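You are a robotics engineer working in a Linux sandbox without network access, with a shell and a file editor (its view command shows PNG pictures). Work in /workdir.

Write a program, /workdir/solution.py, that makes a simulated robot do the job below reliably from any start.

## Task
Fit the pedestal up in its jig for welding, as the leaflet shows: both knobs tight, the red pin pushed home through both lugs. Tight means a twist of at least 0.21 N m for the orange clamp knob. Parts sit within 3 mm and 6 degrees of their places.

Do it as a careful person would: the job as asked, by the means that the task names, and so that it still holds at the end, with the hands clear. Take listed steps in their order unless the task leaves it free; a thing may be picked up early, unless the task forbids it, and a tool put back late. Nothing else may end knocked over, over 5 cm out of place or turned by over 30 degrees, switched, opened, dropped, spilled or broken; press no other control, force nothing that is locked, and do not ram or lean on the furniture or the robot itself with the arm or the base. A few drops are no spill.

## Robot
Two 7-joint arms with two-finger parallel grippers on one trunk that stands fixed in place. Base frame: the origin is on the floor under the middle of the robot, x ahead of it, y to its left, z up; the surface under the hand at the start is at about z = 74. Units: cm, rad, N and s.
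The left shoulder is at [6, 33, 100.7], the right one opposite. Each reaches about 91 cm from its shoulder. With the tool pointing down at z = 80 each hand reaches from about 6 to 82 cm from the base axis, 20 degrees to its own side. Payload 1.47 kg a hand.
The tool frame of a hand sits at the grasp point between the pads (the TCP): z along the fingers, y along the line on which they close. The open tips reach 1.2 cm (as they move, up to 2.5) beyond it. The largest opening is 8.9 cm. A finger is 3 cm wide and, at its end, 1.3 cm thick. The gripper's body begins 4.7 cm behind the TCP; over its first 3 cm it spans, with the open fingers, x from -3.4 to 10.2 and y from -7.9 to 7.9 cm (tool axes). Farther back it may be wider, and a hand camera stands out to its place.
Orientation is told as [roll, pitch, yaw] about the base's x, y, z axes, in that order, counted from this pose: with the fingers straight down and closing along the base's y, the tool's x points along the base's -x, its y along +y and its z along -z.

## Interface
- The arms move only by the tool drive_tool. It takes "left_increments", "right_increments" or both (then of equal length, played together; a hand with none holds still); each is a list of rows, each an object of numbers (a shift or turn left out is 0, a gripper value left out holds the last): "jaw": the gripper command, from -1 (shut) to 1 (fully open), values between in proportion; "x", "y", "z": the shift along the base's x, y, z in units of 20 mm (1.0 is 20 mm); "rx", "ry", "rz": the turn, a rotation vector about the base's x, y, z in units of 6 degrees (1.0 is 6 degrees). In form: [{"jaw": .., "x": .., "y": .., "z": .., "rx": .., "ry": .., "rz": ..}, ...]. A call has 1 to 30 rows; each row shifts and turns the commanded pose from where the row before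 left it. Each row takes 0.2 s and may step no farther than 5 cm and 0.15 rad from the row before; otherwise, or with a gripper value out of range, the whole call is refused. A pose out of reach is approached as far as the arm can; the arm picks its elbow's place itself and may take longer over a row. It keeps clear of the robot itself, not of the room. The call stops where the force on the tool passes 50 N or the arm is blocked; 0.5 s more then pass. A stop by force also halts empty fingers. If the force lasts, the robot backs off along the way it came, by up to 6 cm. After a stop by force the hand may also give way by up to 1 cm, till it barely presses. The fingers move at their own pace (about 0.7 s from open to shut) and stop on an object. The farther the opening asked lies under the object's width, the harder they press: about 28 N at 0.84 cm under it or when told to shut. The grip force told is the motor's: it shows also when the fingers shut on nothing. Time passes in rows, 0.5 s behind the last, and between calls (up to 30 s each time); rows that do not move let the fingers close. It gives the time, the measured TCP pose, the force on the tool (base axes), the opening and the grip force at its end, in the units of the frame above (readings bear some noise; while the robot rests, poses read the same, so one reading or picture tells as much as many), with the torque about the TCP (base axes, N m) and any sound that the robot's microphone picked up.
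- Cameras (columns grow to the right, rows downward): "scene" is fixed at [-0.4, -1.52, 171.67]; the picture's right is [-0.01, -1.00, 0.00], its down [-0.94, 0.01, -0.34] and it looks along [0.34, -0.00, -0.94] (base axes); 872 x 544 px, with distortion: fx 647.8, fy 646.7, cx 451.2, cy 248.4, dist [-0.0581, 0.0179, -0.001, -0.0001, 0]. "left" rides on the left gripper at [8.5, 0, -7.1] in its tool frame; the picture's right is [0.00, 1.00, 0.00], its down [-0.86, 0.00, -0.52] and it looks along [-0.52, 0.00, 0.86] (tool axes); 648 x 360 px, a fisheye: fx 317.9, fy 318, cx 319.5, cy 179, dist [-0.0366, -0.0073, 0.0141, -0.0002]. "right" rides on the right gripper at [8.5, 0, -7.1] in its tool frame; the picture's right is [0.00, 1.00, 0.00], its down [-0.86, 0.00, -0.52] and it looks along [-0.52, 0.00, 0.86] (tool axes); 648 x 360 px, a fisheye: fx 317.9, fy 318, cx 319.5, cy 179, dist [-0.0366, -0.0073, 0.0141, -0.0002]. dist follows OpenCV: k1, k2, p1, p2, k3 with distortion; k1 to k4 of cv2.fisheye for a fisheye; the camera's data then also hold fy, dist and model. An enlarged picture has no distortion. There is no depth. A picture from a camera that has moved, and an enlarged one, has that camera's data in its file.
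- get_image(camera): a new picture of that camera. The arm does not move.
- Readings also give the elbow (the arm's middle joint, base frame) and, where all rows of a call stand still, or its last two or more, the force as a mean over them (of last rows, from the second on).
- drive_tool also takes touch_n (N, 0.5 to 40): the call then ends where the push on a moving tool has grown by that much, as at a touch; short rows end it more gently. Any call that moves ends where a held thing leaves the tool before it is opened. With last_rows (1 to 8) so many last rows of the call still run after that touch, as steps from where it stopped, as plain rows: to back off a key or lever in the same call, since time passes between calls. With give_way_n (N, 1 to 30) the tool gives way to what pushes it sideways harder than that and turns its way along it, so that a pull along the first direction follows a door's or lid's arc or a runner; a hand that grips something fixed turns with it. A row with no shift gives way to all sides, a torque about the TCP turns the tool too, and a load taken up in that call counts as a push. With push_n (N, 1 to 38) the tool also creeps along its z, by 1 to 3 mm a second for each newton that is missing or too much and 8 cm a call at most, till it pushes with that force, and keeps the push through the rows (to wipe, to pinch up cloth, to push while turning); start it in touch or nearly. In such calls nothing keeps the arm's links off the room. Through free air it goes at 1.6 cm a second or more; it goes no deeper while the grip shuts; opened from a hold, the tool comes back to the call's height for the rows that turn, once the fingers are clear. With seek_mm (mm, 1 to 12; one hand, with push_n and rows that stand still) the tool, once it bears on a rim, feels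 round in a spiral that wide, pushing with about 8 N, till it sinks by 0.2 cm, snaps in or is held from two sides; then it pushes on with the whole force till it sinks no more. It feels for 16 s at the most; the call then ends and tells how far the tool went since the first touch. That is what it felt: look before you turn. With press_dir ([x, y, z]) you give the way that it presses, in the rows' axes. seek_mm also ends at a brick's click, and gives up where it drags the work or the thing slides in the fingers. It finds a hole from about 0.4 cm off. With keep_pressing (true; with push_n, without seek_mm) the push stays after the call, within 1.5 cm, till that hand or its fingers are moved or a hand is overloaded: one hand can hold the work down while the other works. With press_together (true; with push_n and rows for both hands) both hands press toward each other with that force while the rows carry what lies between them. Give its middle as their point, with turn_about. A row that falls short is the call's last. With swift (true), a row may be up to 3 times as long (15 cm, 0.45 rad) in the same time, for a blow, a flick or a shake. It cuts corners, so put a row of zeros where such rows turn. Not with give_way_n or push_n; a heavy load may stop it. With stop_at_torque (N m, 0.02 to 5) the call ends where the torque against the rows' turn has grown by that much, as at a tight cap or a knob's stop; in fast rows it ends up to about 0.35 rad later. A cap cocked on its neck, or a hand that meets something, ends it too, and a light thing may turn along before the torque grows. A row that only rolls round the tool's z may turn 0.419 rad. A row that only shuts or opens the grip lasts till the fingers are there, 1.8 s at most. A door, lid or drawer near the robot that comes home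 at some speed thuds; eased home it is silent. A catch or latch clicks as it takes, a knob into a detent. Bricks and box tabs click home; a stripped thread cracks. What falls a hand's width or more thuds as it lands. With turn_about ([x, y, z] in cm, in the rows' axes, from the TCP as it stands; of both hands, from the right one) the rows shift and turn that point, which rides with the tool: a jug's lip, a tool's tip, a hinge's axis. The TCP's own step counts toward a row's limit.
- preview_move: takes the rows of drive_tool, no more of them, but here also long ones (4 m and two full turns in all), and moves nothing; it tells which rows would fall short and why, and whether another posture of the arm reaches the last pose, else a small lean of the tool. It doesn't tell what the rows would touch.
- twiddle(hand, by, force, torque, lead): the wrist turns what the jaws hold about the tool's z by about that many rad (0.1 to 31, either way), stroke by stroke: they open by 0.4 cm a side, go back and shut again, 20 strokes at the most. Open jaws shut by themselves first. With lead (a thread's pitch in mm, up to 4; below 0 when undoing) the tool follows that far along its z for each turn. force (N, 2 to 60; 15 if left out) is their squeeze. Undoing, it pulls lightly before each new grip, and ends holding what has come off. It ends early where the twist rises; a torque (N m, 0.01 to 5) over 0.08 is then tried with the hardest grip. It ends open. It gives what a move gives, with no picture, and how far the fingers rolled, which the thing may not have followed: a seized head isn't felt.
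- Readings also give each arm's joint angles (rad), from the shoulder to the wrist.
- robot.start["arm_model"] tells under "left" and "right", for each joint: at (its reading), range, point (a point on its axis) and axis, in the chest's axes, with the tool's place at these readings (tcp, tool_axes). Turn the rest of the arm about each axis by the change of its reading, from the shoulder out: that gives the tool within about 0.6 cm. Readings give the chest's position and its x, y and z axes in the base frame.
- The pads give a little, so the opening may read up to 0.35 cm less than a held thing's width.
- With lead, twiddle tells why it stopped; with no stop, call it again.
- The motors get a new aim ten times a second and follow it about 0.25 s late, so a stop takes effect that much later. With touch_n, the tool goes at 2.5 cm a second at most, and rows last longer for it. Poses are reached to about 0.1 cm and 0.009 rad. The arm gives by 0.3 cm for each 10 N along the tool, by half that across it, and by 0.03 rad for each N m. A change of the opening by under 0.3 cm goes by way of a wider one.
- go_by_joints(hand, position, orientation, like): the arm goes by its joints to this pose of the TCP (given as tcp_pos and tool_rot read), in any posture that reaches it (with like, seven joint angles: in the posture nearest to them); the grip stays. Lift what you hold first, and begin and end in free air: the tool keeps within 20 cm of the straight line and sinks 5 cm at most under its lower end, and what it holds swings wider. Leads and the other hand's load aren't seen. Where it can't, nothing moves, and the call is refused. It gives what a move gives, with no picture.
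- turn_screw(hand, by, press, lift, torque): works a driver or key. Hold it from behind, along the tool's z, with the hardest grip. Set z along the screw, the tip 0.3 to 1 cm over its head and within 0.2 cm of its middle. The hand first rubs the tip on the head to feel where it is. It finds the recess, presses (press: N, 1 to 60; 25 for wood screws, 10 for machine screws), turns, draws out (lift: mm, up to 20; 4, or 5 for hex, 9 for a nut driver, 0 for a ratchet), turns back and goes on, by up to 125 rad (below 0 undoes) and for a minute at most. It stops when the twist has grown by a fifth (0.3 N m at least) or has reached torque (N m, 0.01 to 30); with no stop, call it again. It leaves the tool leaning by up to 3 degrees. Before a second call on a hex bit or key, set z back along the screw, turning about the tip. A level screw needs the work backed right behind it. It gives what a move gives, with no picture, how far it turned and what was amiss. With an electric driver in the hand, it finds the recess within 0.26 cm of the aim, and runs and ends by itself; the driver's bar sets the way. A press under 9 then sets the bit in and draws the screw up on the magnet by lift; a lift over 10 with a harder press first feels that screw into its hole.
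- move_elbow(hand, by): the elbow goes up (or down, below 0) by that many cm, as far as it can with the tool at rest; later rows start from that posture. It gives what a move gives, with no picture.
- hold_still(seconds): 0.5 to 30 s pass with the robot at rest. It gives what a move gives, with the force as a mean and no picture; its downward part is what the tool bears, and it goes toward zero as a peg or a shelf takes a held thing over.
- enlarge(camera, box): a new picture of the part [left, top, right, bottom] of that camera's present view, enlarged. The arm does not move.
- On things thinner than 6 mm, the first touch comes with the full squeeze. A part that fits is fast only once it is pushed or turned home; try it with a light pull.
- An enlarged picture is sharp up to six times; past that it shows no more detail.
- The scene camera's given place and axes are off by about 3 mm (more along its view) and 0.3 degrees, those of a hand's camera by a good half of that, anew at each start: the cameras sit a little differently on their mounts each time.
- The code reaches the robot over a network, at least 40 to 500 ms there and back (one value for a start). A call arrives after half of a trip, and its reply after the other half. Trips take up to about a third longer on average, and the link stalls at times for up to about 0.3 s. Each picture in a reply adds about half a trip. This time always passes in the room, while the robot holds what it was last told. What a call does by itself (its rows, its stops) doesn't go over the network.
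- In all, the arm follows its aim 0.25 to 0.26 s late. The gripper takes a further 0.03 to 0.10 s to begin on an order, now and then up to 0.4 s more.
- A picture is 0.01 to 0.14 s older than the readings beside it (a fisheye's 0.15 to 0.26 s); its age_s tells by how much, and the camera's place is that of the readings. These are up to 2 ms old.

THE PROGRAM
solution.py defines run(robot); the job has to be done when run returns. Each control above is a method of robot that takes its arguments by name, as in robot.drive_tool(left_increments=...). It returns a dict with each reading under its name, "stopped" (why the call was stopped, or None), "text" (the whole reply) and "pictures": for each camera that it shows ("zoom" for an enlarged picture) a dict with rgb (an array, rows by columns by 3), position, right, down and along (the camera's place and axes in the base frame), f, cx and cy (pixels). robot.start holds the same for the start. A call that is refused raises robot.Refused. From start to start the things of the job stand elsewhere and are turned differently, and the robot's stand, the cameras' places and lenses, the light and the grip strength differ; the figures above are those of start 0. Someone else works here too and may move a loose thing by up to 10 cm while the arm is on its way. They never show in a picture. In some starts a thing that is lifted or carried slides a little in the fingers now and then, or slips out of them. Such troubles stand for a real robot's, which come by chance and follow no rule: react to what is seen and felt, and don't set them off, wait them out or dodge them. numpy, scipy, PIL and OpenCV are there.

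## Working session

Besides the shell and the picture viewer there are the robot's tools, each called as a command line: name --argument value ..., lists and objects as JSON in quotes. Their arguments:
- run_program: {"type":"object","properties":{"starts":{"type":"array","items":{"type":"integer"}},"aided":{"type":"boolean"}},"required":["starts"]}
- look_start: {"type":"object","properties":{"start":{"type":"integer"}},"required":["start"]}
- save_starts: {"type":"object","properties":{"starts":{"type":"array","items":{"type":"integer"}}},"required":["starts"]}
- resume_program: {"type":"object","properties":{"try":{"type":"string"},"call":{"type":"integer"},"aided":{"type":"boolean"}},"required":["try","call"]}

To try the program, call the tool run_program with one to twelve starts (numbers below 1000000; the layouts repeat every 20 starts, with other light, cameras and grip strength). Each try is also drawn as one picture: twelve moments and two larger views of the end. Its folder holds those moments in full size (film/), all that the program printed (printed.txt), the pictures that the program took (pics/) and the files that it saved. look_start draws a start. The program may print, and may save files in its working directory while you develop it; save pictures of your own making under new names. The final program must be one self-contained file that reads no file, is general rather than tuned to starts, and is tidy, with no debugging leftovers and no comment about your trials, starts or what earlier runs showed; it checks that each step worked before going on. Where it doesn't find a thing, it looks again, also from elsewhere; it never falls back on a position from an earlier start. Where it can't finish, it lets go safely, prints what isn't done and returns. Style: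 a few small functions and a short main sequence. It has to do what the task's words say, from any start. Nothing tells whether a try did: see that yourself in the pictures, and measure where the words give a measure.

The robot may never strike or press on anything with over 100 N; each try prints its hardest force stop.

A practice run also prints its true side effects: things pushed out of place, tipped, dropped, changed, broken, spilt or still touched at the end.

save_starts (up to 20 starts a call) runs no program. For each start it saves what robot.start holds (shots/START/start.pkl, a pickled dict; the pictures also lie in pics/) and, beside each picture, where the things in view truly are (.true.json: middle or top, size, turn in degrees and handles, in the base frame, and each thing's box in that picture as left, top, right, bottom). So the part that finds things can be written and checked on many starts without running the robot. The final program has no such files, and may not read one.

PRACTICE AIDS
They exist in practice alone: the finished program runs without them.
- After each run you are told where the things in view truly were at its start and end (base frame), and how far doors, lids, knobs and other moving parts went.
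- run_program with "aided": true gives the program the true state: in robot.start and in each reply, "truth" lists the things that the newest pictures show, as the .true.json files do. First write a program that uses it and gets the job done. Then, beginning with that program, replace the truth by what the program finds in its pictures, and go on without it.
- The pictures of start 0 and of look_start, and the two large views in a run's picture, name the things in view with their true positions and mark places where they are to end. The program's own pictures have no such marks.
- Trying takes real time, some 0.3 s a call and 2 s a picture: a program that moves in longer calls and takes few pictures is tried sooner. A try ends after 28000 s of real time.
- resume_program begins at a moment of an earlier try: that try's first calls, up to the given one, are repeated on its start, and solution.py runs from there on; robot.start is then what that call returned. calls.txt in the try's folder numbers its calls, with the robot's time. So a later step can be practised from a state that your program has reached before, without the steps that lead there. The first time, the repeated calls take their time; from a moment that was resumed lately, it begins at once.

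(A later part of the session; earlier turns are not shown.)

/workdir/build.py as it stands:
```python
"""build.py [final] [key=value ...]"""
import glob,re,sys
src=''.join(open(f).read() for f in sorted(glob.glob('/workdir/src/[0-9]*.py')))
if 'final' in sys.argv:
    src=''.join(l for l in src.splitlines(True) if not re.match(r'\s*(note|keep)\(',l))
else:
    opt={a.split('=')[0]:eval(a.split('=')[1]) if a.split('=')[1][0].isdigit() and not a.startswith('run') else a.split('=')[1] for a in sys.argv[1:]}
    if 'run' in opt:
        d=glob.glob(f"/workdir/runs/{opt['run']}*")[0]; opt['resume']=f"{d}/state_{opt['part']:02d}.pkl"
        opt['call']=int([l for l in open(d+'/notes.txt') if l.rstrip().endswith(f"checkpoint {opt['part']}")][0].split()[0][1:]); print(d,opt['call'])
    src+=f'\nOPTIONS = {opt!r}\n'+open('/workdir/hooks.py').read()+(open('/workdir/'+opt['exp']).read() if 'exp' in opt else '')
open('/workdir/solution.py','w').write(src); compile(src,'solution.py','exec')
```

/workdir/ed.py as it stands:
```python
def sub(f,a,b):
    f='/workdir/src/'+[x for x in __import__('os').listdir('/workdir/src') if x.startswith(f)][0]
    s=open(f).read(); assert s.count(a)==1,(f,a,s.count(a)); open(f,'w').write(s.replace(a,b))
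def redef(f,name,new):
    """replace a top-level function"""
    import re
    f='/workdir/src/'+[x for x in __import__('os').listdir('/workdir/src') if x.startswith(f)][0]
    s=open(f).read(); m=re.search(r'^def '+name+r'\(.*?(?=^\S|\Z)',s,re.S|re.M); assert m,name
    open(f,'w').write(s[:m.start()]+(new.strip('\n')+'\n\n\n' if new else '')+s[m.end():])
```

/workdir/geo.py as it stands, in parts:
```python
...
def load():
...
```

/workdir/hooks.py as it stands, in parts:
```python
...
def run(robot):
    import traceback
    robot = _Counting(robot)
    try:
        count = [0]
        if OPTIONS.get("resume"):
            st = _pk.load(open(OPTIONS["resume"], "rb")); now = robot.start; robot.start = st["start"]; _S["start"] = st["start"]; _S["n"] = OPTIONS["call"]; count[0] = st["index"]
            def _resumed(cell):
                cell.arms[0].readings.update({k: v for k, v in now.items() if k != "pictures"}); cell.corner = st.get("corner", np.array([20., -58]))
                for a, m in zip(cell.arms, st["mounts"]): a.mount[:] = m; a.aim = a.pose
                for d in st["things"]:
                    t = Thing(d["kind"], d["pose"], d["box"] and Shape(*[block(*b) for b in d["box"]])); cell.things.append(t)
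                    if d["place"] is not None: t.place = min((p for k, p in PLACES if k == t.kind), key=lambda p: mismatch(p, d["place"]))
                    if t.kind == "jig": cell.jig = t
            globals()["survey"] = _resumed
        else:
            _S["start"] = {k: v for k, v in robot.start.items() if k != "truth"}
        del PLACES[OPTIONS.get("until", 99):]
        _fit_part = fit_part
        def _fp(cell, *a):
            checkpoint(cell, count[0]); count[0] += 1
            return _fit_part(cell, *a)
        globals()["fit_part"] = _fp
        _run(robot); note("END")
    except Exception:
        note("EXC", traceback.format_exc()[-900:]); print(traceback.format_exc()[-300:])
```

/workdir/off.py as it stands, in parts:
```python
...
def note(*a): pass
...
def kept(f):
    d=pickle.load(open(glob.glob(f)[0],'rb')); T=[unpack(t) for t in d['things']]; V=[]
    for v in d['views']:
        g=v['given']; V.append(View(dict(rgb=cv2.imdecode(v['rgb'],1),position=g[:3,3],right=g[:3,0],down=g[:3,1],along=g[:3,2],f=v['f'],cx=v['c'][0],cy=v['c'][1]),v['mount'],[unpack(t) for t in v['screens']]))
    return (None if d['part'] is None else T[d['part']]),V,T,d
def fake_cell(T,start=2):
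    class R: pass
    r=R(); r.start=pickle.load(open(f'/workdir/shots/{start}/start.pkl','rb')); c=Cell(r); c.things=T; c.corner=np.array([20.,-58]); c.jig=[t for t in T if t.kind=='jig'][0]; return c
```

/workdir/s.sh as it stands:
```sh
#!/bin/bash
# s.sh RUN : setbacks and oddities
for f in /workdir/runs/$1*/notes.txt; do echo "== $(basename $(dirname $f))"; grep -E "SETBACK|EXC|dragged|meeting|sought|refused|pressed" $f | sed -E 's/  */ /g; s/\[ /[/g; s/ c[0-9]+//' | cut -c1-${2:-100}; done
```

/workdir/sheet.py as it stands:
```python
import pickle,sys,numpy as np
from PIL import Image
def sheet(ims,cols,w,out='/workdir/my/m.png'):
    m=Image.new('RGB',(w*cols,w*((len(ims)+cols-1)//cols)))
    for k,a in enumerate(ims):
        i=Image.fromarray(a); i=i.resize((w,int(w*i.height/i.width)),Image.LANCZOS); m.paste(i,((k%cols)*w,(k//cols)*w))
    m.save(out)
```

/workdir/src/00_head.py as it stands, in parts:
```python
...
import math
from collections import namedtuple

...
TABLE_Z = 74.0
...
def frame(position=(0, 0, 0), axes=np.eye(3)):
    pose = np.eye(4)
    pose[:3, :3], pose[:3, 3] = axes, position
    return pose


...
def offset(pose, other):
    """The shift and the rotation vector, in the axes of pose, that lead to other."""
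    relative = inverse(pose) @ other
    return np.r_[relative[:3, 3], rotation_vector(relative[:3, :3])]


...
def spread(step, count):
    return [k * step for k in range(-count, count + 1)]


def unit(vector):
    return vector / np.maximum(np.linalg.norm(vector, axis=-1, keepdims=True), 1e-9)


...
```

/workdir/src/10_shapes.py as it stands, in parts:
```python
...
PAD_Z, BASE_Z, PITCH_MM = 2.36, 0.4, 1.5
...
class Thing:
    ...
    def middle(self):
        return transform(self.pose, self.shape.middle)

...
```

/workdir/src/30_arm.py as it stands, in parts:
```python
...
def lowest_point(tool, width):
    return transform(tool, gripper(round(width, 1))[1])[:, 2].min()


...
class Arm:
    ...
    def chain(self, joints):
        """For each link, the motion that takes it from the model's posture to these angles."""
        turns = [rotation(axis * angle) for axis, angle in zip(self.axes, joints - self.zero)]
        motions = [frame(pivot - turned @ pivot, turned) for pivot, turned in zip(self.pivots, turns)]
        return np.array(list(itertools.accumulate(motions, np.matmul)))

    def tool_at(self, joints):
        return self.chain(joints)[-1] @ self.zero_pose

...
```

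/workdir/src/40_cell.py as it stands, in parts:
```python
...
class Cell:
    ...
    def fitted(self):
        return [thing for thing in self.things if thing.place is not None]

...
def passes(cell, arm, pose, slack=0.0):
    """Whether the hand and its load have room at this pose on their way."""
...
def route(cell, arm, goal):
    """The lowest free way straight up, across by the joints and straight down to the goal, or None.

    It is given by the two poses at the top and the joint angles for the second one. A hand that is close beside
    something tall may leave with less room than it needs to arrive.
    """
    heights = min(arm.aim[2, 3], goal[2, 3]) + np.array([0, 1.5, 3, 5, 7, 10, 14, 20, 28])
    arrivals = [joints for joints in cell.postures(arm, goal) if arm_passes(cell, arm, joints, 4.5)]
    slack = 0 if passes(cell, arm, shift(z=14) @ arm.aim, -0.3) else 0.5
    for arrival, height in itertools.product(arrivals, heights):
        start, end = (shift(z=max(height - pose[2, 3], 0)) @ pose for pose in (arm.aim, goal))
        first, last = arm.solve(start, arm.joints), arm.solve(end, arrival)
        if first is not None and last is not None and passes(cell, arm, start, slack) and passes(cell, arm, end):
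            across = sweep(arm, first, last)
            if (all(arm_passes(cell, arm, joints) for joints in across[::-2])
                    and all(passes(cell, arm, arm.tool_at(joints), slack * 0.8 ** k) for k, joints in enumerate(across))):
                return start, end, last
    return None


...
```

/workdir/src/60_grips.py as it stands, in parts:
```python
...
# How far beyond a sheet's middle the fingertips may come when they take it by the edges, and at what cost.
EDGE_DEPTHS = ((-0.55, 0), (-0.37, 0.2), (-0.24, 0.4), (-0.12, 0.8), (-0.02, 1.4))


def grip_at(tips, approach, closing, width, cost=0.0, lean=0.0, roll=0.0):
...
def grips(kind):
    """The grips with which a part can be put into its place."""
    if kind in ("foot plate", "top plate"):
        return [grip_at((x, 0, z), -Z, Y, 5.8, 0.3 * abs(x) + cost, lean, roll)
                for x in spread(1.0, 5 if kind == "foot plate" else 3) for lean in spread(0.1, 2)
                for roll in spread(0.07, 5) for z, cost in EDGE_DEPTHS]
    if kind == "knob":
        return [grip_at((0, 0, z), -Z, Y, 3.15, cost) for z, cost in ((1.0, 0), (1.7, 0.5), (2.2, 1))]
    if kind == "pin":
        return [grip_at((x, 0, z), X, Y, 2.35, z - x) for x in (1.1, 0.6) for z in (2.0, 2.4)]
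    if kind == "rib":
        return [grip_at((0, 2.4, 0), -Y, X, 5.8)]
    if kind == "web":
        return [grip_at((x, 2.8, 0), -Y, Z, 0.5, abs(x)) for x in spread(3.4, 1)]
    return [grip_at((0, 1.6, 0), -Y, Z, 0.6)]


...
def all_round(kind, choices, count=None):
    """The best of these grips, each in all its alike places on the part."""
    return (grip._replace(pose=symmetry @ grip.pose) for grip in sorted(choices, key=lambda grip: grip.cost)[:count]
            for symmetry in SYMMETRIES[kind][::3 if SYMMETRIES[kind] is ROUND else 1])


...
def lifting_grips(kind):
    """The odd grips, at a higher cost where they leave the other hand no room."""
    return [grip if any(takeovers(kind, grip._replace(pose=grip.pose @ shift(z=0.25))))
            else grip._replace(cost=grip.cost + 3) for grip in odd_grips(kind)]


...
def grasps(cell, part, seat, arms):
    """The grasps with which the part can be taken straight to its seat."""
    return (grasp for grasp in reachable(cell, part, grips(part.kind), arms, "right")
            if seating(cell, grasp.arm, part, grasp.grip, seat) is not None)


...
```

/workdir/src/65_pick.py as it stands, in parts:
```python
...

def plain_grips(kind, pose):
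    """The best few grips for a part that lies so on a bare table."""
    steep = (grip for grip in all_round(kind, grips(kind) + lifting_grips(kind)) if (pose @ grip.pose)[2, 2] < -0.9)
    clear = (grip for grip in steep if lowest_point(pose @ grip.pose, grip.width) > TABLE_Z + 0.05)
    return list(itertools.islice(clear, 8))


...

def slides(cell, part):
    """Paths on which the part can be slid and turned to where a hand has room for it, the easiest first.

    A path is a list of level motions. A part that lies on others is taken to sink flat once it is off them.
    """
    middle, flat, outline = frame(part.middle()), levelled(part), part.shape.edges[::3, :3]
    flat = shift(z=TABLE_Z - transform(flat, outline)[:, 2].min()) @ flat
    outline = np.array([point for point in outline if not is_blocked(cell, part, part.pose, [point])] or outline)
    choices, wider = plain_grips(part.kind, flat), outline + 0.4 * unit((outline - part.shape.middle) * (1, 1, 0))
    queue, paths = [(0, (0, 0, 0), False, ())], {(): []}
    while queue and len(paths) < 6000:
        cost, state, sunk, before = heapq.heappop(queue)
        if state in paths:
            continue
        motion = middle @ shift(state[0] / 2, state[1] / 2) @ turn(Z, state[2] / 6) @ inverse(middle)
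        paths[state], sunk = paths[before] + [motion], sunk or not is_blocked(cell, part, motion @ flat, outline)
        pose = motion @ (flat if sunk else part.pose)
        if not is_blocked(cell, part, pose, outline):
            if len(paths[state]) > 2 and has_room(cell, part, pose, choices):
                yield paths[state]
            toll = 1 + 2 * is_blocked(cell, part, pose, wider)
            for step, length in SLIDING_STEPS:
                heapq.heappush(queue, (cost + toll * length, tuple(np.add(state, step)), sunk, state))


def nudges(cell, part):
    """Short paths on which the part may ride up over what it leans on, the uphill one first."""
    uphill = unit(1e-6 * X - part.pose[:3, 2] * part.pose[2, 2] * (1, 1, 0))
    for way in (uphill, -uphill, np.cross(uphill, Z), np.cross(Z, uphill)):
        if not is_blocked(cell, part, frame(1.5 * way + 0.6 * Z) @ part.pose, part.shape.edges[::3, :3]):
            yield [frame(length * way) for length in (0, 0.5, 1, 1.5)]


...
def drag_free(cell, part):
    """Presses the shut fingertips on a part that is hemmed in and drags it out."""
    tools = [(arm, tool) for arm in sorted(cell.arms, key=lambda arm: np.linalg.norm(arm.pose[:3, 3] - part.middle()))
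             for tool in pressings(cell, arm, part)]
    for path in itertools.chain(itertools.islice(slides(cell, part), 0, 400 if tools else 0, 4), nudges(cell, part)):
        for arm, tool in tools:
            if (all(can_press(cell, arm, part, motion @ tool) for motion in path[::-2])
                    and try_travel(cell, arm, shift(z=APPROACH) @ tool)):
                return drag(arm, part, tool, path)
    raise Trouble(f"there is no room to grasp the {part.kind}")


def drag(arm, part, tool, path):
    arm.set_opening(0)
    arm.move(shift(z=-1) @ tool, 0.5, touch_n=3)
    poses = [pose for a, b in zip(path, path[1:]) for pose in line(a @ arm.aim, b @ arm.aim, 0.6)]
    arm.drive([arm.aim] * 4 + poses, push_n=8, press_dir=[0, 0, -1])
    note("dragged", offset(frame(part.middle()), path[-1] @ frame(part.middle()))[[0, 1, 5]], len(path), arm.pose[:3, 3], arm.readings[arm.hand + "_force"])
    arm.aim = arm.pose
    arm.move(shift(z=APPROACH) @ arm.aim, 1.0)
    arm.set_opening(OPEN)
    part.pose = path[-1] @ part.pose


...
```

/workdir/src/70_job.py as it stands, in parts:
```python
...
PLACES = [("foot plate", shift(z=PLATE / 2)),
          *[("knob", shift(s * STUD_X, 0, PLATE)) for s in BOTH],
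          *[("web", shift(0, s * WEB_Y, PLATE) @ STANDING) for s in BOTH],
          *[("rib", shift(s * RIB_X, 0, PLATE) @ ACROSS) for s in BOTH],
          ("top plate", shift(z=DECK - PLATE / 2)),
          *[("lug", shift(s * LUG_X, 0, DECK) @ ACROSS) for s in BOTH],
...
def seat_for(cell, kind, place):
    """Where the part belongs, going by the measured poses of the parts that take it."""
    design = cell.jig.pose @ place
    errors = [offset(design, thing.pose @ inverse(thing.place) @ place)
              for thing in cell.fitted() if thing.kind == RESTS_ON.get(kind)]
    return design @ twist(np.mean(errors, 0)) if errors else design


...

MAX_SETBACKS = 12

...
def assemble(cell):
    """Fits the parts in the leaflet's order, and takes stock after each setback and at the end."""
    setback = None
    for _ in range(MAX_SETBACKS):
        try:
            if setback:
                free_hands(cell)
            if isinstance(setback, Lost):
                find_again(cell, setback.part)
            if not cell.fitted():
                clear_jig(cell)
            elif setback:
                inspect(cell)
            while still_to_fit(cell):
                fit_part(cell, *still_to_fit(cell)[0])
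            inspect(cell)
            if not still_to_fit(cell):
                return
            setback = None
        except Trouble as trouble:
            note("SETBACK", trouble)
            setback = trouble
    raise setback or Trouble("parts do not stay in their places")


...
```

```bash
cd /workdir && cat > /tmp/e.py <<'EOF'
from ed import *
sub('60','''for roll in spread(0.07, 5) for z, cost in EDGE_DEPTHS]''','''for roll in spread(0.07, 5) for z, cost in (*EDGE_DEPTHS, OVER_BASE)]''')
sub('60','''(-0.12, 0.8), (-0.02, 1.4))
''','''(-0.12, 0.8), (-0.02, 1.4))
OVER_BASE = (0.07, 5.0)
''')
redef('65','plain_grips','''def plain_grips(kind, pose, floor):
    """The best few grips for a part that lies so, in which the fingers stay above this floor."""
    steep = (grip for grip in all_round(kind, grips(kind) + lifting_grips(kind)) if (pose @ grip.pose)[2, 2] < -0.9)
    clear = (grip for grip in steep if lowest_point(pose @ grip.pose, grip.width) > floor + 0.05)
    return list(itertools.islice(clear, 8))
''')
sub('65','''def slides(cell, part):
    """Paths on which the part can be slid and turned to where a hand has room for it, the easiest first.
''','''def slides(cell, part, floor):
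    """Paths on which the part can be slid and turned to where a hand has room above the floor, the easiest first.
''')
sub('65','''    choices, wider = plain_grips(part.kind, flat), outline + 0.4 * unit((outline - part.shape.middle) * (1, 1, 0))
''','''    choices = plain_grips(part.kind, flat, floor)
    wider = outline + 0.4 * unit((outline - part.shape.middle) * (1, 1, 0))
''')
sub('65','''    for path in itertools.chain(itertools.islice(slides(cell, part), 0, 400 if tools else 0, 4), nudges(cell, part)):
''','''    slid = (itertools.islice(slides(cell, part, floor), 0, 400, 4) for floor in (TABLE_Z, TABLE_Z + BASE_Z))
    for path in itertools.chain(*slid, nudges(cell, part)) if tools else ():
''')
sub('65','push_n=8, press_dir=[0, 0, -1])\n    note("dragged"','push_n=22 if part.kind == "foot plate" else 10, press_dir=[0, 0, -1])\n    note("dragged"')
sub('70','MAX_SETBACKS = 12','MAX_TRIES = 6')
sub('70','''    setback = None
    for _ in range(MAX_SETBACKS):
        try:
''','''    setback, tries = None, Counter()
    while tries[len(cell.fitted())] < MAX_TRIES:
        tries[len(cell.fitted())] += 1
        try:
''')
sub('00','from collections import namedtuple','from collections import Counter, namedtuple')
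EOF
PYTHONPATH=. python3 /tmp/e.py; sed -i 's/^        del PLACES\[OPTIONS.get("until", 99):\]/&; globals()["MAX_TRIES"] = OPTIONS.get("tries", MAX_TRIES)/' hooks.py; cat > t44.py <<'EOF'
import off
from off import *
p,V,T,d=kept('runs/038_start127/k001*'); cell=fake_cell(T,7); cell.corner=pickle.load(open('runs/036_start127/state_02.pkl','rb'))['corner']
def show(tag,floor):
    t=time.time(); P=list(itertools.islice(slides(cell,p,floor),3)); print(tag,floor,len(P),round(time.time()-t),[offset(frame(p.middle()),q[-1]@frame(p.middle()))[[0,1,5]] for q in P]); return P
show('all',74); P=show('all',74.4)
if P:
    o=p.pose; p.pose=P[0][-1]@p.pose; print([(g.arm.hand,g.grip.cost) for g in itertools.islice(grasps(cell,p,seat_for(cell,*PLACES[0]),cell.arms),3)]); p.pose=o
cell.things=[t for t in T if t.kind!='knob']; show('no knob',74)
EOF
timeout 250 python3 t44.py
```

```text
all 74 0 2 []
all 74.4 0 2 []
no knob 74 3 3 [array([  1.   , -26.5  ,   0.167]), array([  1.   , -24.5  ,   0.333]), array([  1.   , -25.   ,   0.333])]
```

```bash
cd /workdir && cat > /tmp/e.py <<'EOF'
from ed import *
sub('60','''for z, cost in (*EDGE_DEPTHS, OVER_BASE)]''','''for z, cost in EDGE_DEPTHS]''')
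sub('60','''OVER_BASE = (0.07, 5.0)
''','')
redef('65','plain_grips','''def plain_grips(kind, pose):
    """The best few grips for a part that lies so on a bare table."""
    steep = (grip for grip in all_round(kind, grips(kind) + lifting_grips(kind)) if (pose @ grip.pose)[2, 2] < -0.9)
    clear = (grip for grip in steep if lowest_point(pose @ grip.pose, grip.width) > TABLE_Z + 0.05)
    return list(itertools.islice(clear, 8))
''')
sub('65','''def slides(cell, part, floor):
    """Paths on which the part can be slid and turned to where a hand has room above the floor, the easiest first.
''','''def slides(cell, part):
    """Paths on which the part can be slid and turned to where a hand has room for it, the easiest first.
''')
sub('65','plain_grips(part.kind, flat, floor)','plain_grips(part.kind, flat)')
sub('65','''    slid = (itertools.islice(slides(cell, part, floor), 0, 400, 4) for floor in (TABLE_Z, TABLE_Z + BASE_Z))
    for path in itertools.chain(*slid, nudges(cell, part)) if tools else ():
''','''    for path in itertools.chain(itertools.islice(slides(cell, part), 0, 400, 4), nudges(cell, part)) if tools else ():
''')
sub('40','''                    and all(passes(cell, arm, arm.tool_at(joints), slack * 0.8 ** k) for k, joints in enumerate(across))):
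''','''                    and all(passes(cell, arm, arm.tool_at(each), slack * 0.8 ** k) for k, each in enumerate(across))):
''')
EOF
PYTHONPATH=. python3 /tmp/e.py; (timeout 280 python3 sim.py list 228,240,241 0.09 > /tmp/a.txt 2>&1 &); timeout 280 python3 sim.py list 221,242,243 0.09; sleep 10; cat /tmp/a.txt; grep -h "backed" simlog/{228,240,241,221,242,243}.txt; python3 build.py
```

```text
221 029_start10 ok 93s 700 drops 3 drags 2
242 029_start12 ok 94s 685 drops 3 drags 0
243 029_start13 ok 33s 501 drops 0 drags 0
228 030_start35 FAIL 96s 525 drops 3 drags 0 REPEATS 
      DROP knob [ 32.32 -15.76  75.6 ] [0. 0. 1.] 
      DROP lug [ 57.33 -11.02  74.55] [ 0.1  -0.05 -0.99] 
      DROP lug [33.47 -2.21 77.7 ] [ 0.45 -0.89  0.  ] 
      SETBACK there is no room to grasp the lug drag_free<drag<pick_up<fit_part<assemble
240 022_start5 ok 77s 551 drops 1 drags 0
grep: simlog/241.txt: No such file or directory
```

```bash
cd /workdir && python3 build.py && wc -l solution.py && ls runs 2>/dev/null | tail -3; ls
```

```text
2077 solution.py
036_start133
037_start121
038_start127
__pycache__
build.py
dev.py
e_data.py
e_drop.py
e_go.py
e_left.py
e_max.py
e_pin.py
e_plates.py
e_survey.py
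e_tip.py
ed.py
exp1.py
geo.py
hooks.py
kin.py
mont.py
my
n.sh
off.py
pics
rect.py
runs
s.sh
sheet.py
shots
show.py
sim.py
simlog
solution.py
src
src_v1
src_v2
start0
sum.sh
t1.py
t10.py
t11.py
t12.py
t13.py
t14.py
t15.py
t16.py
t17.py
t18.py
t19.py
t2.py
t20.py
t21.py
t22.py
t23.py
t24.py
t25.py
t3.py
t30.py
t31.py
t32.py
t33.py
t34.py
t35.py
t36.py
t37.py
t38.py
t39.py
t4.py
t40.py
t41.py
t42.py
t43.py
t44.py
t5.py
t6.py
t7.py
t8.py
t9.py
top.py
```

run_program --starts '[122,124,126,130,131,132,134,135]'

```text
start 122: the program ran to its end; ended at 1377 s after 572 calls; force stops 0; side effects: none; picture: runs/039_start122/film.png
truly, at the start (base frame, cm): long foot plate middle [39.6, 5.6, 75.3], turned -15.0 degrees; short top plate middle [27.2, -6.8, 74.3], turned -86.0 degrees; long web middle [52.5, 8.0, 77.5], turned -90.0 degrees; cross rib middle [52.5, -13.5, 76.9], turned -90.0 degrees; eye lug middle [52.5, -24.0, 76.8], turned -90.0 degrees; long web middle [52.5, -4.0, 77.5], turned -90.0 degrees; cross rib middle [52.5, -18.5, 76.9], turned -90.0 degrees; eye lug middle [52.5, -29.0, 76.8], turned -90.0 degrees; red gauge pin middle [40.4, -37.0, 76.4], turned 0.0 degrees; orange clamp knob middle [21.9, -22.6, 75.6], turned 101.0 degrees; orange clamp knob middle [31.4, -42.1, 75.6], turned 156.0 degrees; pedestal leaflet middle [71.3, -8.3, 87.3], turned -93.0 degrees
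truly, at the end (base frame, cm): long foot plate middle [37.0, -13.0, 76.7], turned 90.0 degrees; short top plate middle [37.0, -12.9, 82.3], turned -90.0 degrees; long web middle [35.6, -13.0, 79.5], turned -90.0 degrees; cross rib middle [37.0, -9.5, 79.5], turned -90.0 degrees; eye lug middle [37.1, -15.2, 84.5], turned 90.0 degrees; long web middle [38.4, -13.0, 79.5], turned -90.0 degrees; cross rib middle [37.0, -16.4, 79.5], turned -90.0 degrees; eye lug middle [37.0, -10.6, 84.5], turned -90.0 degrees; red gauge pin middle [37.0, -13.7, 85.1], turned 1.0 degrees; orange clamp knob middle [37.0, -21.0, 78.6], turned 83.0 degrees; orange clamp knob middle [37.0, -5.0, 78.6], turned -41.0 degrees; yellow plug middle [43.7, 37.1, 74.8], turned 0.0 degrees; blue plug middle [39.3, 35.1, 74.8], turned 0.0 degrees; red plug middle [34.9, 35.7, 74.8], turned 0.0 degrees; white plug middle [30.5, 34.8, 74.8], turned 0.0 degrees; green plug middle [26.1, 37.7, 74.8], turned 0.0 degrees

start 124: the program ran to its end; ended at 1296 s after 591 calls; force stops 0; side effects: none; picture: runs/039_start124/film.png
truly, at the start (base frame, cm): long foot plate middle [39.6, 12.6, 75.7], turned -81.0 degrees; short top plate middle [53.5, 16.9, 75.4], turned -31.0 degrees; long web middle [62.5, 8.0, 77.5], turned -90.0 degrees; cross rib middle [62.5, -13.5, 76.9], turned -90.0 degrees; eye lug middle [62.5, -24.0, 76.8], turned -90.0 degrees; long web middle [62.5, -4.0, 77.5], turned -90.0 degrees; cross rib middle [62.5, -18.5, 76.9], turned -90.0 degrees; eye lug middle [62.5, -29.0, 76.8], turned -90.0 degrees; red gauge pin middle [50.4, -37.0, 76.4], turned 0.0 degrees; orange clamp knob middle [38.3, -2.0, 75.6], turned -64.0 degrees; orange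 clamp knob middle [49.3, -27.9, 75.6], turned 86.0 degrees; blue plug middle [49.3, 35.1, 74.8], turned 0.0 degrees; red plug middle [44.9, 35.7, 74.8], turned 0.0 degrees; white plug middle [40.5, 34.8, 74.8], turned 0.0 degrees; yellow plug middle [53.7, 37.1, 74.8], turned 0.0 degrees
truly, at the end (base frame, cm): long foot plate middle [47.0, -13.0, 76.7], turned 90.0 degrees; short top plate middle [47.0, -12.9, 82.3], turned -90.0 degrees; long web middle [45.6, -13.0, 79.5], turned -90.0 degrees; cross rib middle [47.0, -9.6, 79.5], turned -90.0 degrees; eye lug middle [47.1, -15.2, 84.5], turned -90.0 degrees; long web middle [48.4, -13.0, 79.5], turned 90.0 degrees; cross rib middle [47.0, -16.4, 79.5], turned -90.0 degrees; eye lug middle [47.0, -10.6, 84.5], turned -90.0 degrees; red gauge pin middle [47.1, -13.6, 85.2], turned -180.0 degrees; orange clamp knob middle [47.0, -5.0, 78.6], turned 169.0 degrees; orange clamp knob middle [47.0, -21.0, 78.6], turned -37.0 degrees; green plug middle [36.1, 37.7, 74.8], turned 0.0 degrees; red plug middle [44.9, 35.7, 74.8], turned 0.0 degrees; white plug middle [40.5, 34.8, 74.8], turned 0.0 degrees; blue plug middle [49.3, 35.1, 74.8], turned 0.0 degrees; yellow plug middle [53.7, 37.1, 74.8], turned 0.0 degrees

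start 126: the program ran to its end; ended at 1331 s after 561 calls; force stops 0; side effects: none; picture: runs/039_start126/film.png
truly, at the start (base frame, cm): long foot plate middle [45.7, 1.2, 75.3], turned -177.0 degrees; short top plate middle [50.6, 18.9, 75.1], turned -85.0 degrees; long web middle [57.5, 8.0, 77.5], turned -90.0 degrees; cross rib middle [57.5, -13.5, 76.9], turned -90.0 degrees; eye lug middle [57.5, -24.0, 76.8], turned -90.0 degrees; long web middle [57.5, -4.0, 77.5], turned -90.0 degrees; cross rib middle [57.5, -18.5, 76.9], turned -90.0 degrees; eye lug middle [57.5, -29.0, 76.8], turned -90.0 degrees; red gauge pin middle [45.4, -37.0, 76.4], turned 0.0 degrees; orange clamp knob middle [34.0, -26.4, 75.6], turned 177.0 degrees; orange clamp knob middle [29.4, -19.0, 75.6], turned 45.0 degrees; white plug middle [35.5, 34.8, 74.8], turned 0.0 degrees; blue plug middle [44.3, 35.1, 74.8], turned 0.0 degrees; red plug middle [39.9, 35.7, 74.8], turned 0.0 degrees
truly, at the end (base frame, cm): long foot plate middle [42.0, -13.0, 76.7], turned -90.0 degrees; short top plate middle [42.0, -12.9, 82.3], turned -90.0 degrees; long web middle [40.6, -13.0, 79.5], turned -90.0 degrees; cross rib middle [42.0, -9.6, 79.5], turned -90.0 degrees; eye lug middle [42.0, -15.2, 84.5], turned -90.0 degrees; long web middle [43.4, -13.0, 79.5], turned -91.0 degrees; cross rib middle [42.0, -16.4, 79.5], turned -90.0 degrees; eye lug middle [42.0, -10.6, 84.5], turned -90.0 degrees; red gauge pin middle [42.0, -13.6, 85.1], turned 0.0 degrees; orange clamp knob middle [42.0, -21.0, 78.6], turned -1.0 degrees; orange clamp knob middle [42.0, -5.0, 78.6], turned -15.0 degrees; red plug middle [39.9, 35.7, 74.8], turned 0.0 degrees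; yellow plug middle [48.7, 37.1, 74.8], turned 0.0 degrees; blue plug middle [44.3, 35.1, 74.8], turned 0.0 degrees; green plug middle [31.1, 37.7, 74.8], turned 0.0 degrees; white plug middle [35.5, 34.8, 74.8], turned 0.0 degrees

start 130: the program ran to its end; ended at 1466 s after 613 calls; force stops 0; side effects: none; picture: runs/039_start130/film.png
truly, at the start (base frame, cm): long foot plate middle [33.8, 8.1, 75.6], turned -79.0 degrees; short top plate middle [47.1, -14.3, 75.7], turned -104.0 degrees; long web middle [57.5, 3.0, 77.5], turned -90.0 degrees; cross rib middle [57.5, -18.5, 76.9], turned -90.0 degrees; eye lug middle [57.5, -29.0, 76.8], turned -90.0 degrees; long web middle [57.5, -9.0, 77.5], turned -90.0 degrees; cross rib middle [57.5, -23.5, 76.9], turned -90.0 degrees; eye lug middle [57.5, -34.0, 76.8], turned -90.0 degrees; red gauge pin middle [45.4, -42.0, 76.4], turned 0.0 degrees; orange clamp knob middle [38.2, -35.2, 75.6], turned 65.0 degrees; orange clamp knob middle [33.1, -12.6, 75.6], turned -13.0 degrees; pedestal leaflet middle [76.0, -14.6, 87.3], turned -83.0 degrees; blue plug middle [44.3, 30.1, 74.8], turned 0.0 degrees; red plug middle [39.9, 30.7, 74.8], turned 0.0 degrees; white plug middle [35.5, 29.8, 74.8], turned 0.0 degrees; yellow plug middle [48.7, 32.1, 74.8], turned 0.0 degrees
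truly, at the end (base frame, cm): long foot plate middle [42.0, -18.0, 76.7], turned -90.0 degrees; short top plate middle [42.0, -17.9, 82.3], turned 90.0 degrees; long web middle [40.6, -18.0, 79.5], turned -90.0 degrees; cross rib middle [42.0, -14.5, 79.5], turned -90.0 degrees; eye lug middle [42.0, -20.2, 84.5], turned -90.0 degrees; long web middle [43.4, -18.0, 79.5], turned -90.0 degrees; cross rib middle [42.0, -21.4, 79.5], turned -90.0 degrees; eye lug middle [42.0, -15.6, 84.5], turned -90.0 degrees; red gauge pin middle [42.0, -18.5, 85.2], turned 179.0 degrees; orange clamp knob middle [42.0, -26.0, 78.6], turned -84.0 degrees; orange clamp knob middle [42.0, -10.0, 78.6], turned -154.0 degrees; yellow plug middle [48.7, 32.1, 74.8], turned 0.0 degrees; red plug middle [39.9, 30.7, 74.8], turned 0.0 degrees; blue plug middle [44.3, 30.1, 74.8], turned 0.0 degrees; green plug middle [31.1, 32.7, 74.8], turned 0.0 degrees; white plug middle [35.5, 29.8, 74.8], turned 0.0 degrees

start 131: the program ran to its end; ended at 1421 s after 623 calls; force stops 0; side effects: none; picture: runs/039_start131/film.png
truly, at the start (base frame, cm): long foot plate middle [33.3, -1.4, 75.5], turned 123.0 degrees; short top plate middle [48.4, -6.2, 75.6], turned -132.0 degrees; long web middle [57.5, -2.0, 77.5], turned -90.0 degrees; cross rib middle [57.5, -23.5, 76.9], turned -90.0 degrees; eye lug middle [57.5, -34.0, 76.8], turned -90.0 degrees; long web middle [57.5, -14.0, 77.5], turned -90.0 degrees; cross rib middle [57.5, -28.5, 76.9], turned -90.0 degrees; eye lug middle [57.5, -39.0, 76.8], turned -90.0 degrees; red gauge pin middle [45.4, -47.0, 76.4], turned 0.0 degrees; orange clamp knob middle [44.4, -56.2, 75.6], turned 140.0 degrees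; orange clamp knob middle [37.4, -46.6, 75.6], turned 124.0 degrees
truly, at the end (base frame, cm): long foot plate middle [42.0, -23.0, 76.7], turned -90.0 degrees; short top plate middle [42.0, -23.0, 82.3], turned -90.0 degrees; long web middle [40.6, -23.0, 79.5], turned -90.0 degrees; cross rib middle [42.0, -19.6, 79.5], turned -89.0 degrees; eye lug middle [42.1, -25.2, 84.5], turned -90.0 degrees; long web middle [43.4, -23.0, 79.5], turned -90.0 degrees; cross rib middle [42.0, -26.4, 79.5], turned -89.0 degrees; eye lug middle [42.0, -20.6, 84.5], turned 90.0 degrees; red gauge pin middle [42.0, -23.6, 85.1], turned 0.0 degrees; orange clamp knob middle [42.0, -15.0, 78.6], turned 26.0 degrees; orange clamp knob middle [42.0, -31.0, 78.6], turned -20.0 degrees

start 132: the program ran to its end; ended at 1434 s after 610 calls; force stops 0; side effects: none; picture: runs/039_start132/film.png
truly, at the start (base frame, cm): long foot plate middle [38.9, 6.4, 75.6], turned -117.0 degrees; short top plate middle [61.5, 21.1, 74.3], turned -175.0 degrees; long web middle [62.5, 8.0, 77.5], turned -90.0 degrees; cross rib middle [62.5, -13.5, 76.9], turned -90.0 degrees; eye lug middle [62.5, -24.0, 76.8], turned -90.0 degrees; long web middle [62.5, -4.0, 77.5], turned -90.0 degrees; cross rib middle [62.5, -18.5, 76.9], turned -90.0 degrees; eye lug middle [62.5, -29.0, 76.8], turned -90.0 degrees; red gauge pin middle [50.4, -37.0, 76.4], turned 0.0 degrees; orange clamp knob middle [50.9, 0.5, 75.6], turned 31.0 degrees; orange clamp knob middle [40.1, -30.0, 75.6], turned -8.0 degrees; pedestal leaflet middle [82.2, -4.2, 87.3], turned -99.0 degrees
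truly, at the end (base frame, cm): long foot plate middle [47.0, -13.0, 76.7], turned -90.0 degrees; short top plate middle [47.0, -12.9, 82.3], turned 90.0 degrees; long web middle [45.6, -12.9, 79.5], turned -90.0 degrees; cross rib middle [47.0, -9.5, 79.5], turned -90.0 degrees; eye lug middle [47.0, -15.2, 84.5], turned 90.0 degrees; long web middle [48.4, -12.9, 79.5], turned -90.0 degrees; cross rib middle [47.0, -16.3, 79.5], turned -89.0 degrees; eye lug middle [47.0, -10.6, 84.5], turned -90.0 degrees; red gauge pin middle [47.0, -13.5, 85.2], turned 177.0 degrees; orange clamp knob middle [47.0, -5.0, 78.6], turned -39.0 degrees; orange clamp knob middle [47.0, -21.0, 78.6], turned -161.0 degrees; green plug middle [36.1, 37.8, 74.8], turned 0.0 degrees; red plug middle [44.9, 35.8, 74.8], turned 0.0 degrees; white plug middle [40.5, 34.9, 74.8], turned 0.0 degrees; blue plug middle [49.3, 35.2, 74.8], turned 0.0 degrees; yellow plug middle [53.7, 37.2, 74.8], turned 0.0 degrees

start 134: the program ran to its end; ended at 1469 s after 593 calls; force stops 0; side effects: none; picture: runs/039_start134/film.png
truly, at the start (base frame, cm): long foot plate middle [35.3, 13.8, 75.4], turned 72.0 degrees; short top plate middle [57.5, 16.8, 74.3], turned -89.0 degrees; long web middle [57.5, 3.0, 77.5], turned -90.0 degrees; cross rib middle [57.5, -18.5, 76.9], turned -90.0 degrees; eye lug middle [57.5, -29.0, 76.8], turned -90.0 degrees; long web middle [57.5, -9.0, 77.5], turned -90.0 degrees; cross rib middle [57.5, -23.5, 76.9], turned -90.0 degrees; eye lug middle [57.5, -34.0, 76.8], turned -90.0 degrees; red gauge pin middle [45.4, -42.0, 76.4], turned 0.0 degrees; orange clamp knob middle [61.5, -41.5, 75.6], turned -65.0 degrees; orange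 clamp knob middle [38.4, -32.1, 75.6], turned -80.0 degrees; blue plug middle [44.3, 30.1, 74.8], turned 0.0 degrees; pedestal leaflet middle [76.3, -5.8, 87.3], turned -78.0 degrees; red plug middle [39.9, 30.7, 74.8], turned 0.0 degrees; white plug middle [35.5, 29.8, 74.8], turned 0.0 degrees; yellow plug middle [48.7, 32.1, 74.8], turned 0.0 degrees
truly, at the end (base frame, cm): long foot plate middle [42.0, -18.0, 76.7], turned 90.0 degrees; short top plate middle [42.0, -18.0, 82.3], turned 90.0 degrees; long web middle [40.6, -18.0, 79.5], turned -90.0 degrees; cross rib middle [42.0, -14.6, 79.5], turned -90.0 degrees; eye lug middle [42.0, -20.2, 84.5], turned -90.0 degrees; long web middle [43.4, -18.0, 79.5], turned -90.0 degrees; cross rib middle [42.0, -21.4, 79.5], turned -90.0 degrees; eye lug middle [42.0, -15.7, 84.5], turned -90.0 degrees; red gauge pin middle [42.0, -18.6, 85.1], turned 0.0 degrees; orange clamp knob middle [42.0, -10.0, 78.6], turned -177.0 degrees; orange clamp knob middle [42.0, -26.0, 78.6], turned -174.0 degrees; yellow plug middle [48.7, 32.1, 74.8], turned 0.0 degrees; red plug middle [39.9, 30.7, 74.8], turned 0.0 degrees; blue plug middle [44.3, 30.1, 74.8], turned 0.0 degrees; green plug middle [31.1, 32.7, 74.8], turned 0.0 degrees; white plug middle [35.5, 29.8, 74.8], turned 0.0 degrees

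start 135: the program ran to its end; ended at 10 s after 4 calls; force stops 0; side effects: none; picture: runs/039_start135/film.png
truly, at the start (base frame, cm): long foot plate middle [27.6, 17.1, 75.2], turned -91.0 degrees; short top plate middle [24.3, -0.6, 74.3], turned -91.0 degrees; long web middle [52.5, 18.0, 77.5], turned -90.0 degrees; cross rib middle [52.5, -3.5, 76.9], turned -90.0 degrees; eye lug middle [52.5, -14.0, 76.8], turned -90.0 degrees; long web middle [52.5, 6.0, 77.5], turned -90.0 degrees; cross rib middle [52.5, -8.5, 76.9], turned -90.0 degrees; eye lug middle [52.5, -19.0, 76.8], turned -90.0 degrees; red gauge pin middle [40.4, -27.0, 76.4], turned 0.0 degrees; orange clamp knob middle [27.4, -23.8, 75.6], turned -83.0 degrees; orange clamp knob middle [43.8, -6.7, 75.6], turned -165.0 degrees; pedestal leaflet middle [70.4, -13.8, 87.3], turned -90.0 degrees; blue plug middle [39.3, 45.1, 74.8], turned 0.0 degrees; red plug middle [34.9, 45.7, 74.8], turned 0.0 degrees; yellow plug middle [43.7, 47.1, 74.8], turned 0.0 degrees; white plug middle [30.5, 44.8, 74.8], turned 0.0 degrees
truly, at the end (base frame, cm): long foot plate middle [27.6, 17.1, 75.2], turned -91.0 degrees; short top plate middle [24.3, -0.6, 74.3], turned -91.0 degrees; long web middle [52.5, 18.0, 77.5], turned -90.0 degrees; cross rib middle [52.5, -3.5, 76.9], turned -90.0 degrees; eye lug middle [52.5, -14.0, 76.8], turned -90.0 degrees; long web middle [52.5, 6.0, 77.5], turned -90.0 degrees; cross rib middle [52.5, -8.5, 76.9], turned -90.0 degrees; eye lug middle [52.5, -19.0, 76.8], turned -90.0 degrees; red gauge pin middle [40.4, -27.0, 76.4], turned 0.0 degrees; orange clamp knob middle [27.4, -23.8, 75.6], turned -83.0 degrees; orange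 clamp knob middle [43.8, -6.7, 75.6], turned -165.0 degrees; pedestal leaflet middle [70.4, -13.8, 87.3], turned -90.0 degrees; yellow plug middle [43.7, 47.1, 74.8], turned 0.0 degrees; blue plug middle [39.3, 45.1, 74.8], turned 0.0 degrees; red plug middle [34.9, 45.7, 74.8], turned 0.0 degrees; white plug middle [30.5, 44.8, 74.8], turned 0.0 degrees
Stopped: the right arm did not arrive. Not fitted: foot plate, knob, knob, web, web, rib, rib, top plate, lug, lug, pin.
```

```bash
cd /workdir && cat runs/039_start135/printed.txt | cut -c1-300; cat runs/039_start135/calls.txt | cut -c1-600; ./s.sh 039 110 | uniq -f2 -c; grep -n "did not arrive" src/*.py
```

```text
Stopped: the right arm did not arrive. Not fitted: foot plate, knob, knob, web, web, rib, rib, top plate, lug, lug, pin.
1 3.5 s go_by_joints
2 6.1 s go_by_joints
3 8.2 s go_by_joints
4 9.4 s go_by_joints
      1 == 039_start122
      1 #105 t262 refused right [20.123 -30.424 103.696] [-0.781 -1.534 0. 2.774 0.474 1.871 1.71 ] [-0.274 -0.312 -0.
      3 #111 t272 refused right [20.123 -30.424 103.696] [-0.781 -1.534 0. 2.774 0.474 1.871 1.71 ] [-0.681 -1.141 0.0
      1 #255 t842 sought [0.058 -0.035 0.04 ] ] | right_elbow: [7.63, -32.23, 130.38] | right joints allow a turn abou
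      1 #357 t1031 dragged [-1.5 0. 0. ] 4 [26.08 -6.6 77.02] [3.9 0.1 7.9]
      1 #547 t1338 pressed [-0.032 -0.109 0. ] False [0. -0.8 0.5]
      1 == 039_start124
      1 #80 t200 sought [0.118 -0.178 -0.121] ] | right_elbow: [17.65, -27.23, 127.45] | right joints allow a turn abo
      1 #444 t1086 sought [-0.053 0.216 0.096] , 0.426] | right_elbow: [12.38, -30.38, 129.52] | right joints allow a 
      1 #570 t1260 pressed [0.02 -0.102 0.068] False [0.1 -0.2 -0.4]
      1 == 039_start126
      1 #540 t1286 pressed [0.067 -0.021 -0.02 ] False [1. -1.3 1. ]
      1 == 039_start130
      1 #592 t1424 pressed [-0.037 -0.075 -0.021] False [-1.2 -1.8 -0.2]
      1 == 039_start131
      1 #245 t784 sought [0.044 -0.07 0.06 ] -1.319] | right_elbow: [8.23, -32.39, 130.33] | right joints allow a turn
      1 #449 t1105 SETBACK the lug is not where it was
      1 #489 t1212 meeting [31.5 -10.711 79.711] [-0. -0.785 -1.571] [0.785 0. 0. ]
      1 #602 t1384 pressed [-0.022 -0.055 0.049] False [0. -2.7 0.4]
      1 == 039_start132
      1 #243 t760 sought [0.007 -0.051 0.075] 14] | right_elbow: [14.08, -28.78, 128.95] | right joints allow a turn a
      1 #344 t928 SETBACK the top plate is not where it was
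      1 #382 t1061 dragged [0. -6. 0.] 13 [66.9 18.47 77.17] [-0.5 4.4 10.1]
      1 #395 t1102 dragged [0. -1. 0.] 3 [67.03 18.81 77.02] [-1. 1.5 8.9]
      1 #589 t1398 pressed [0.017 0.024 -0.02 ] False [0.7 -1.6 -0.8]
      1 == 039_start134
      1 #270 t884 SETBACK the rib slipped out of the fingers
      1 #572 t1426 pressed [-0.032 0.004 -0.024] False [-0.1 -1.5 0.1]
      1 == 039_start135
src/40_cell.py:128:        raise Trouble(f"the {arm.hand} arm did not arrive")
```

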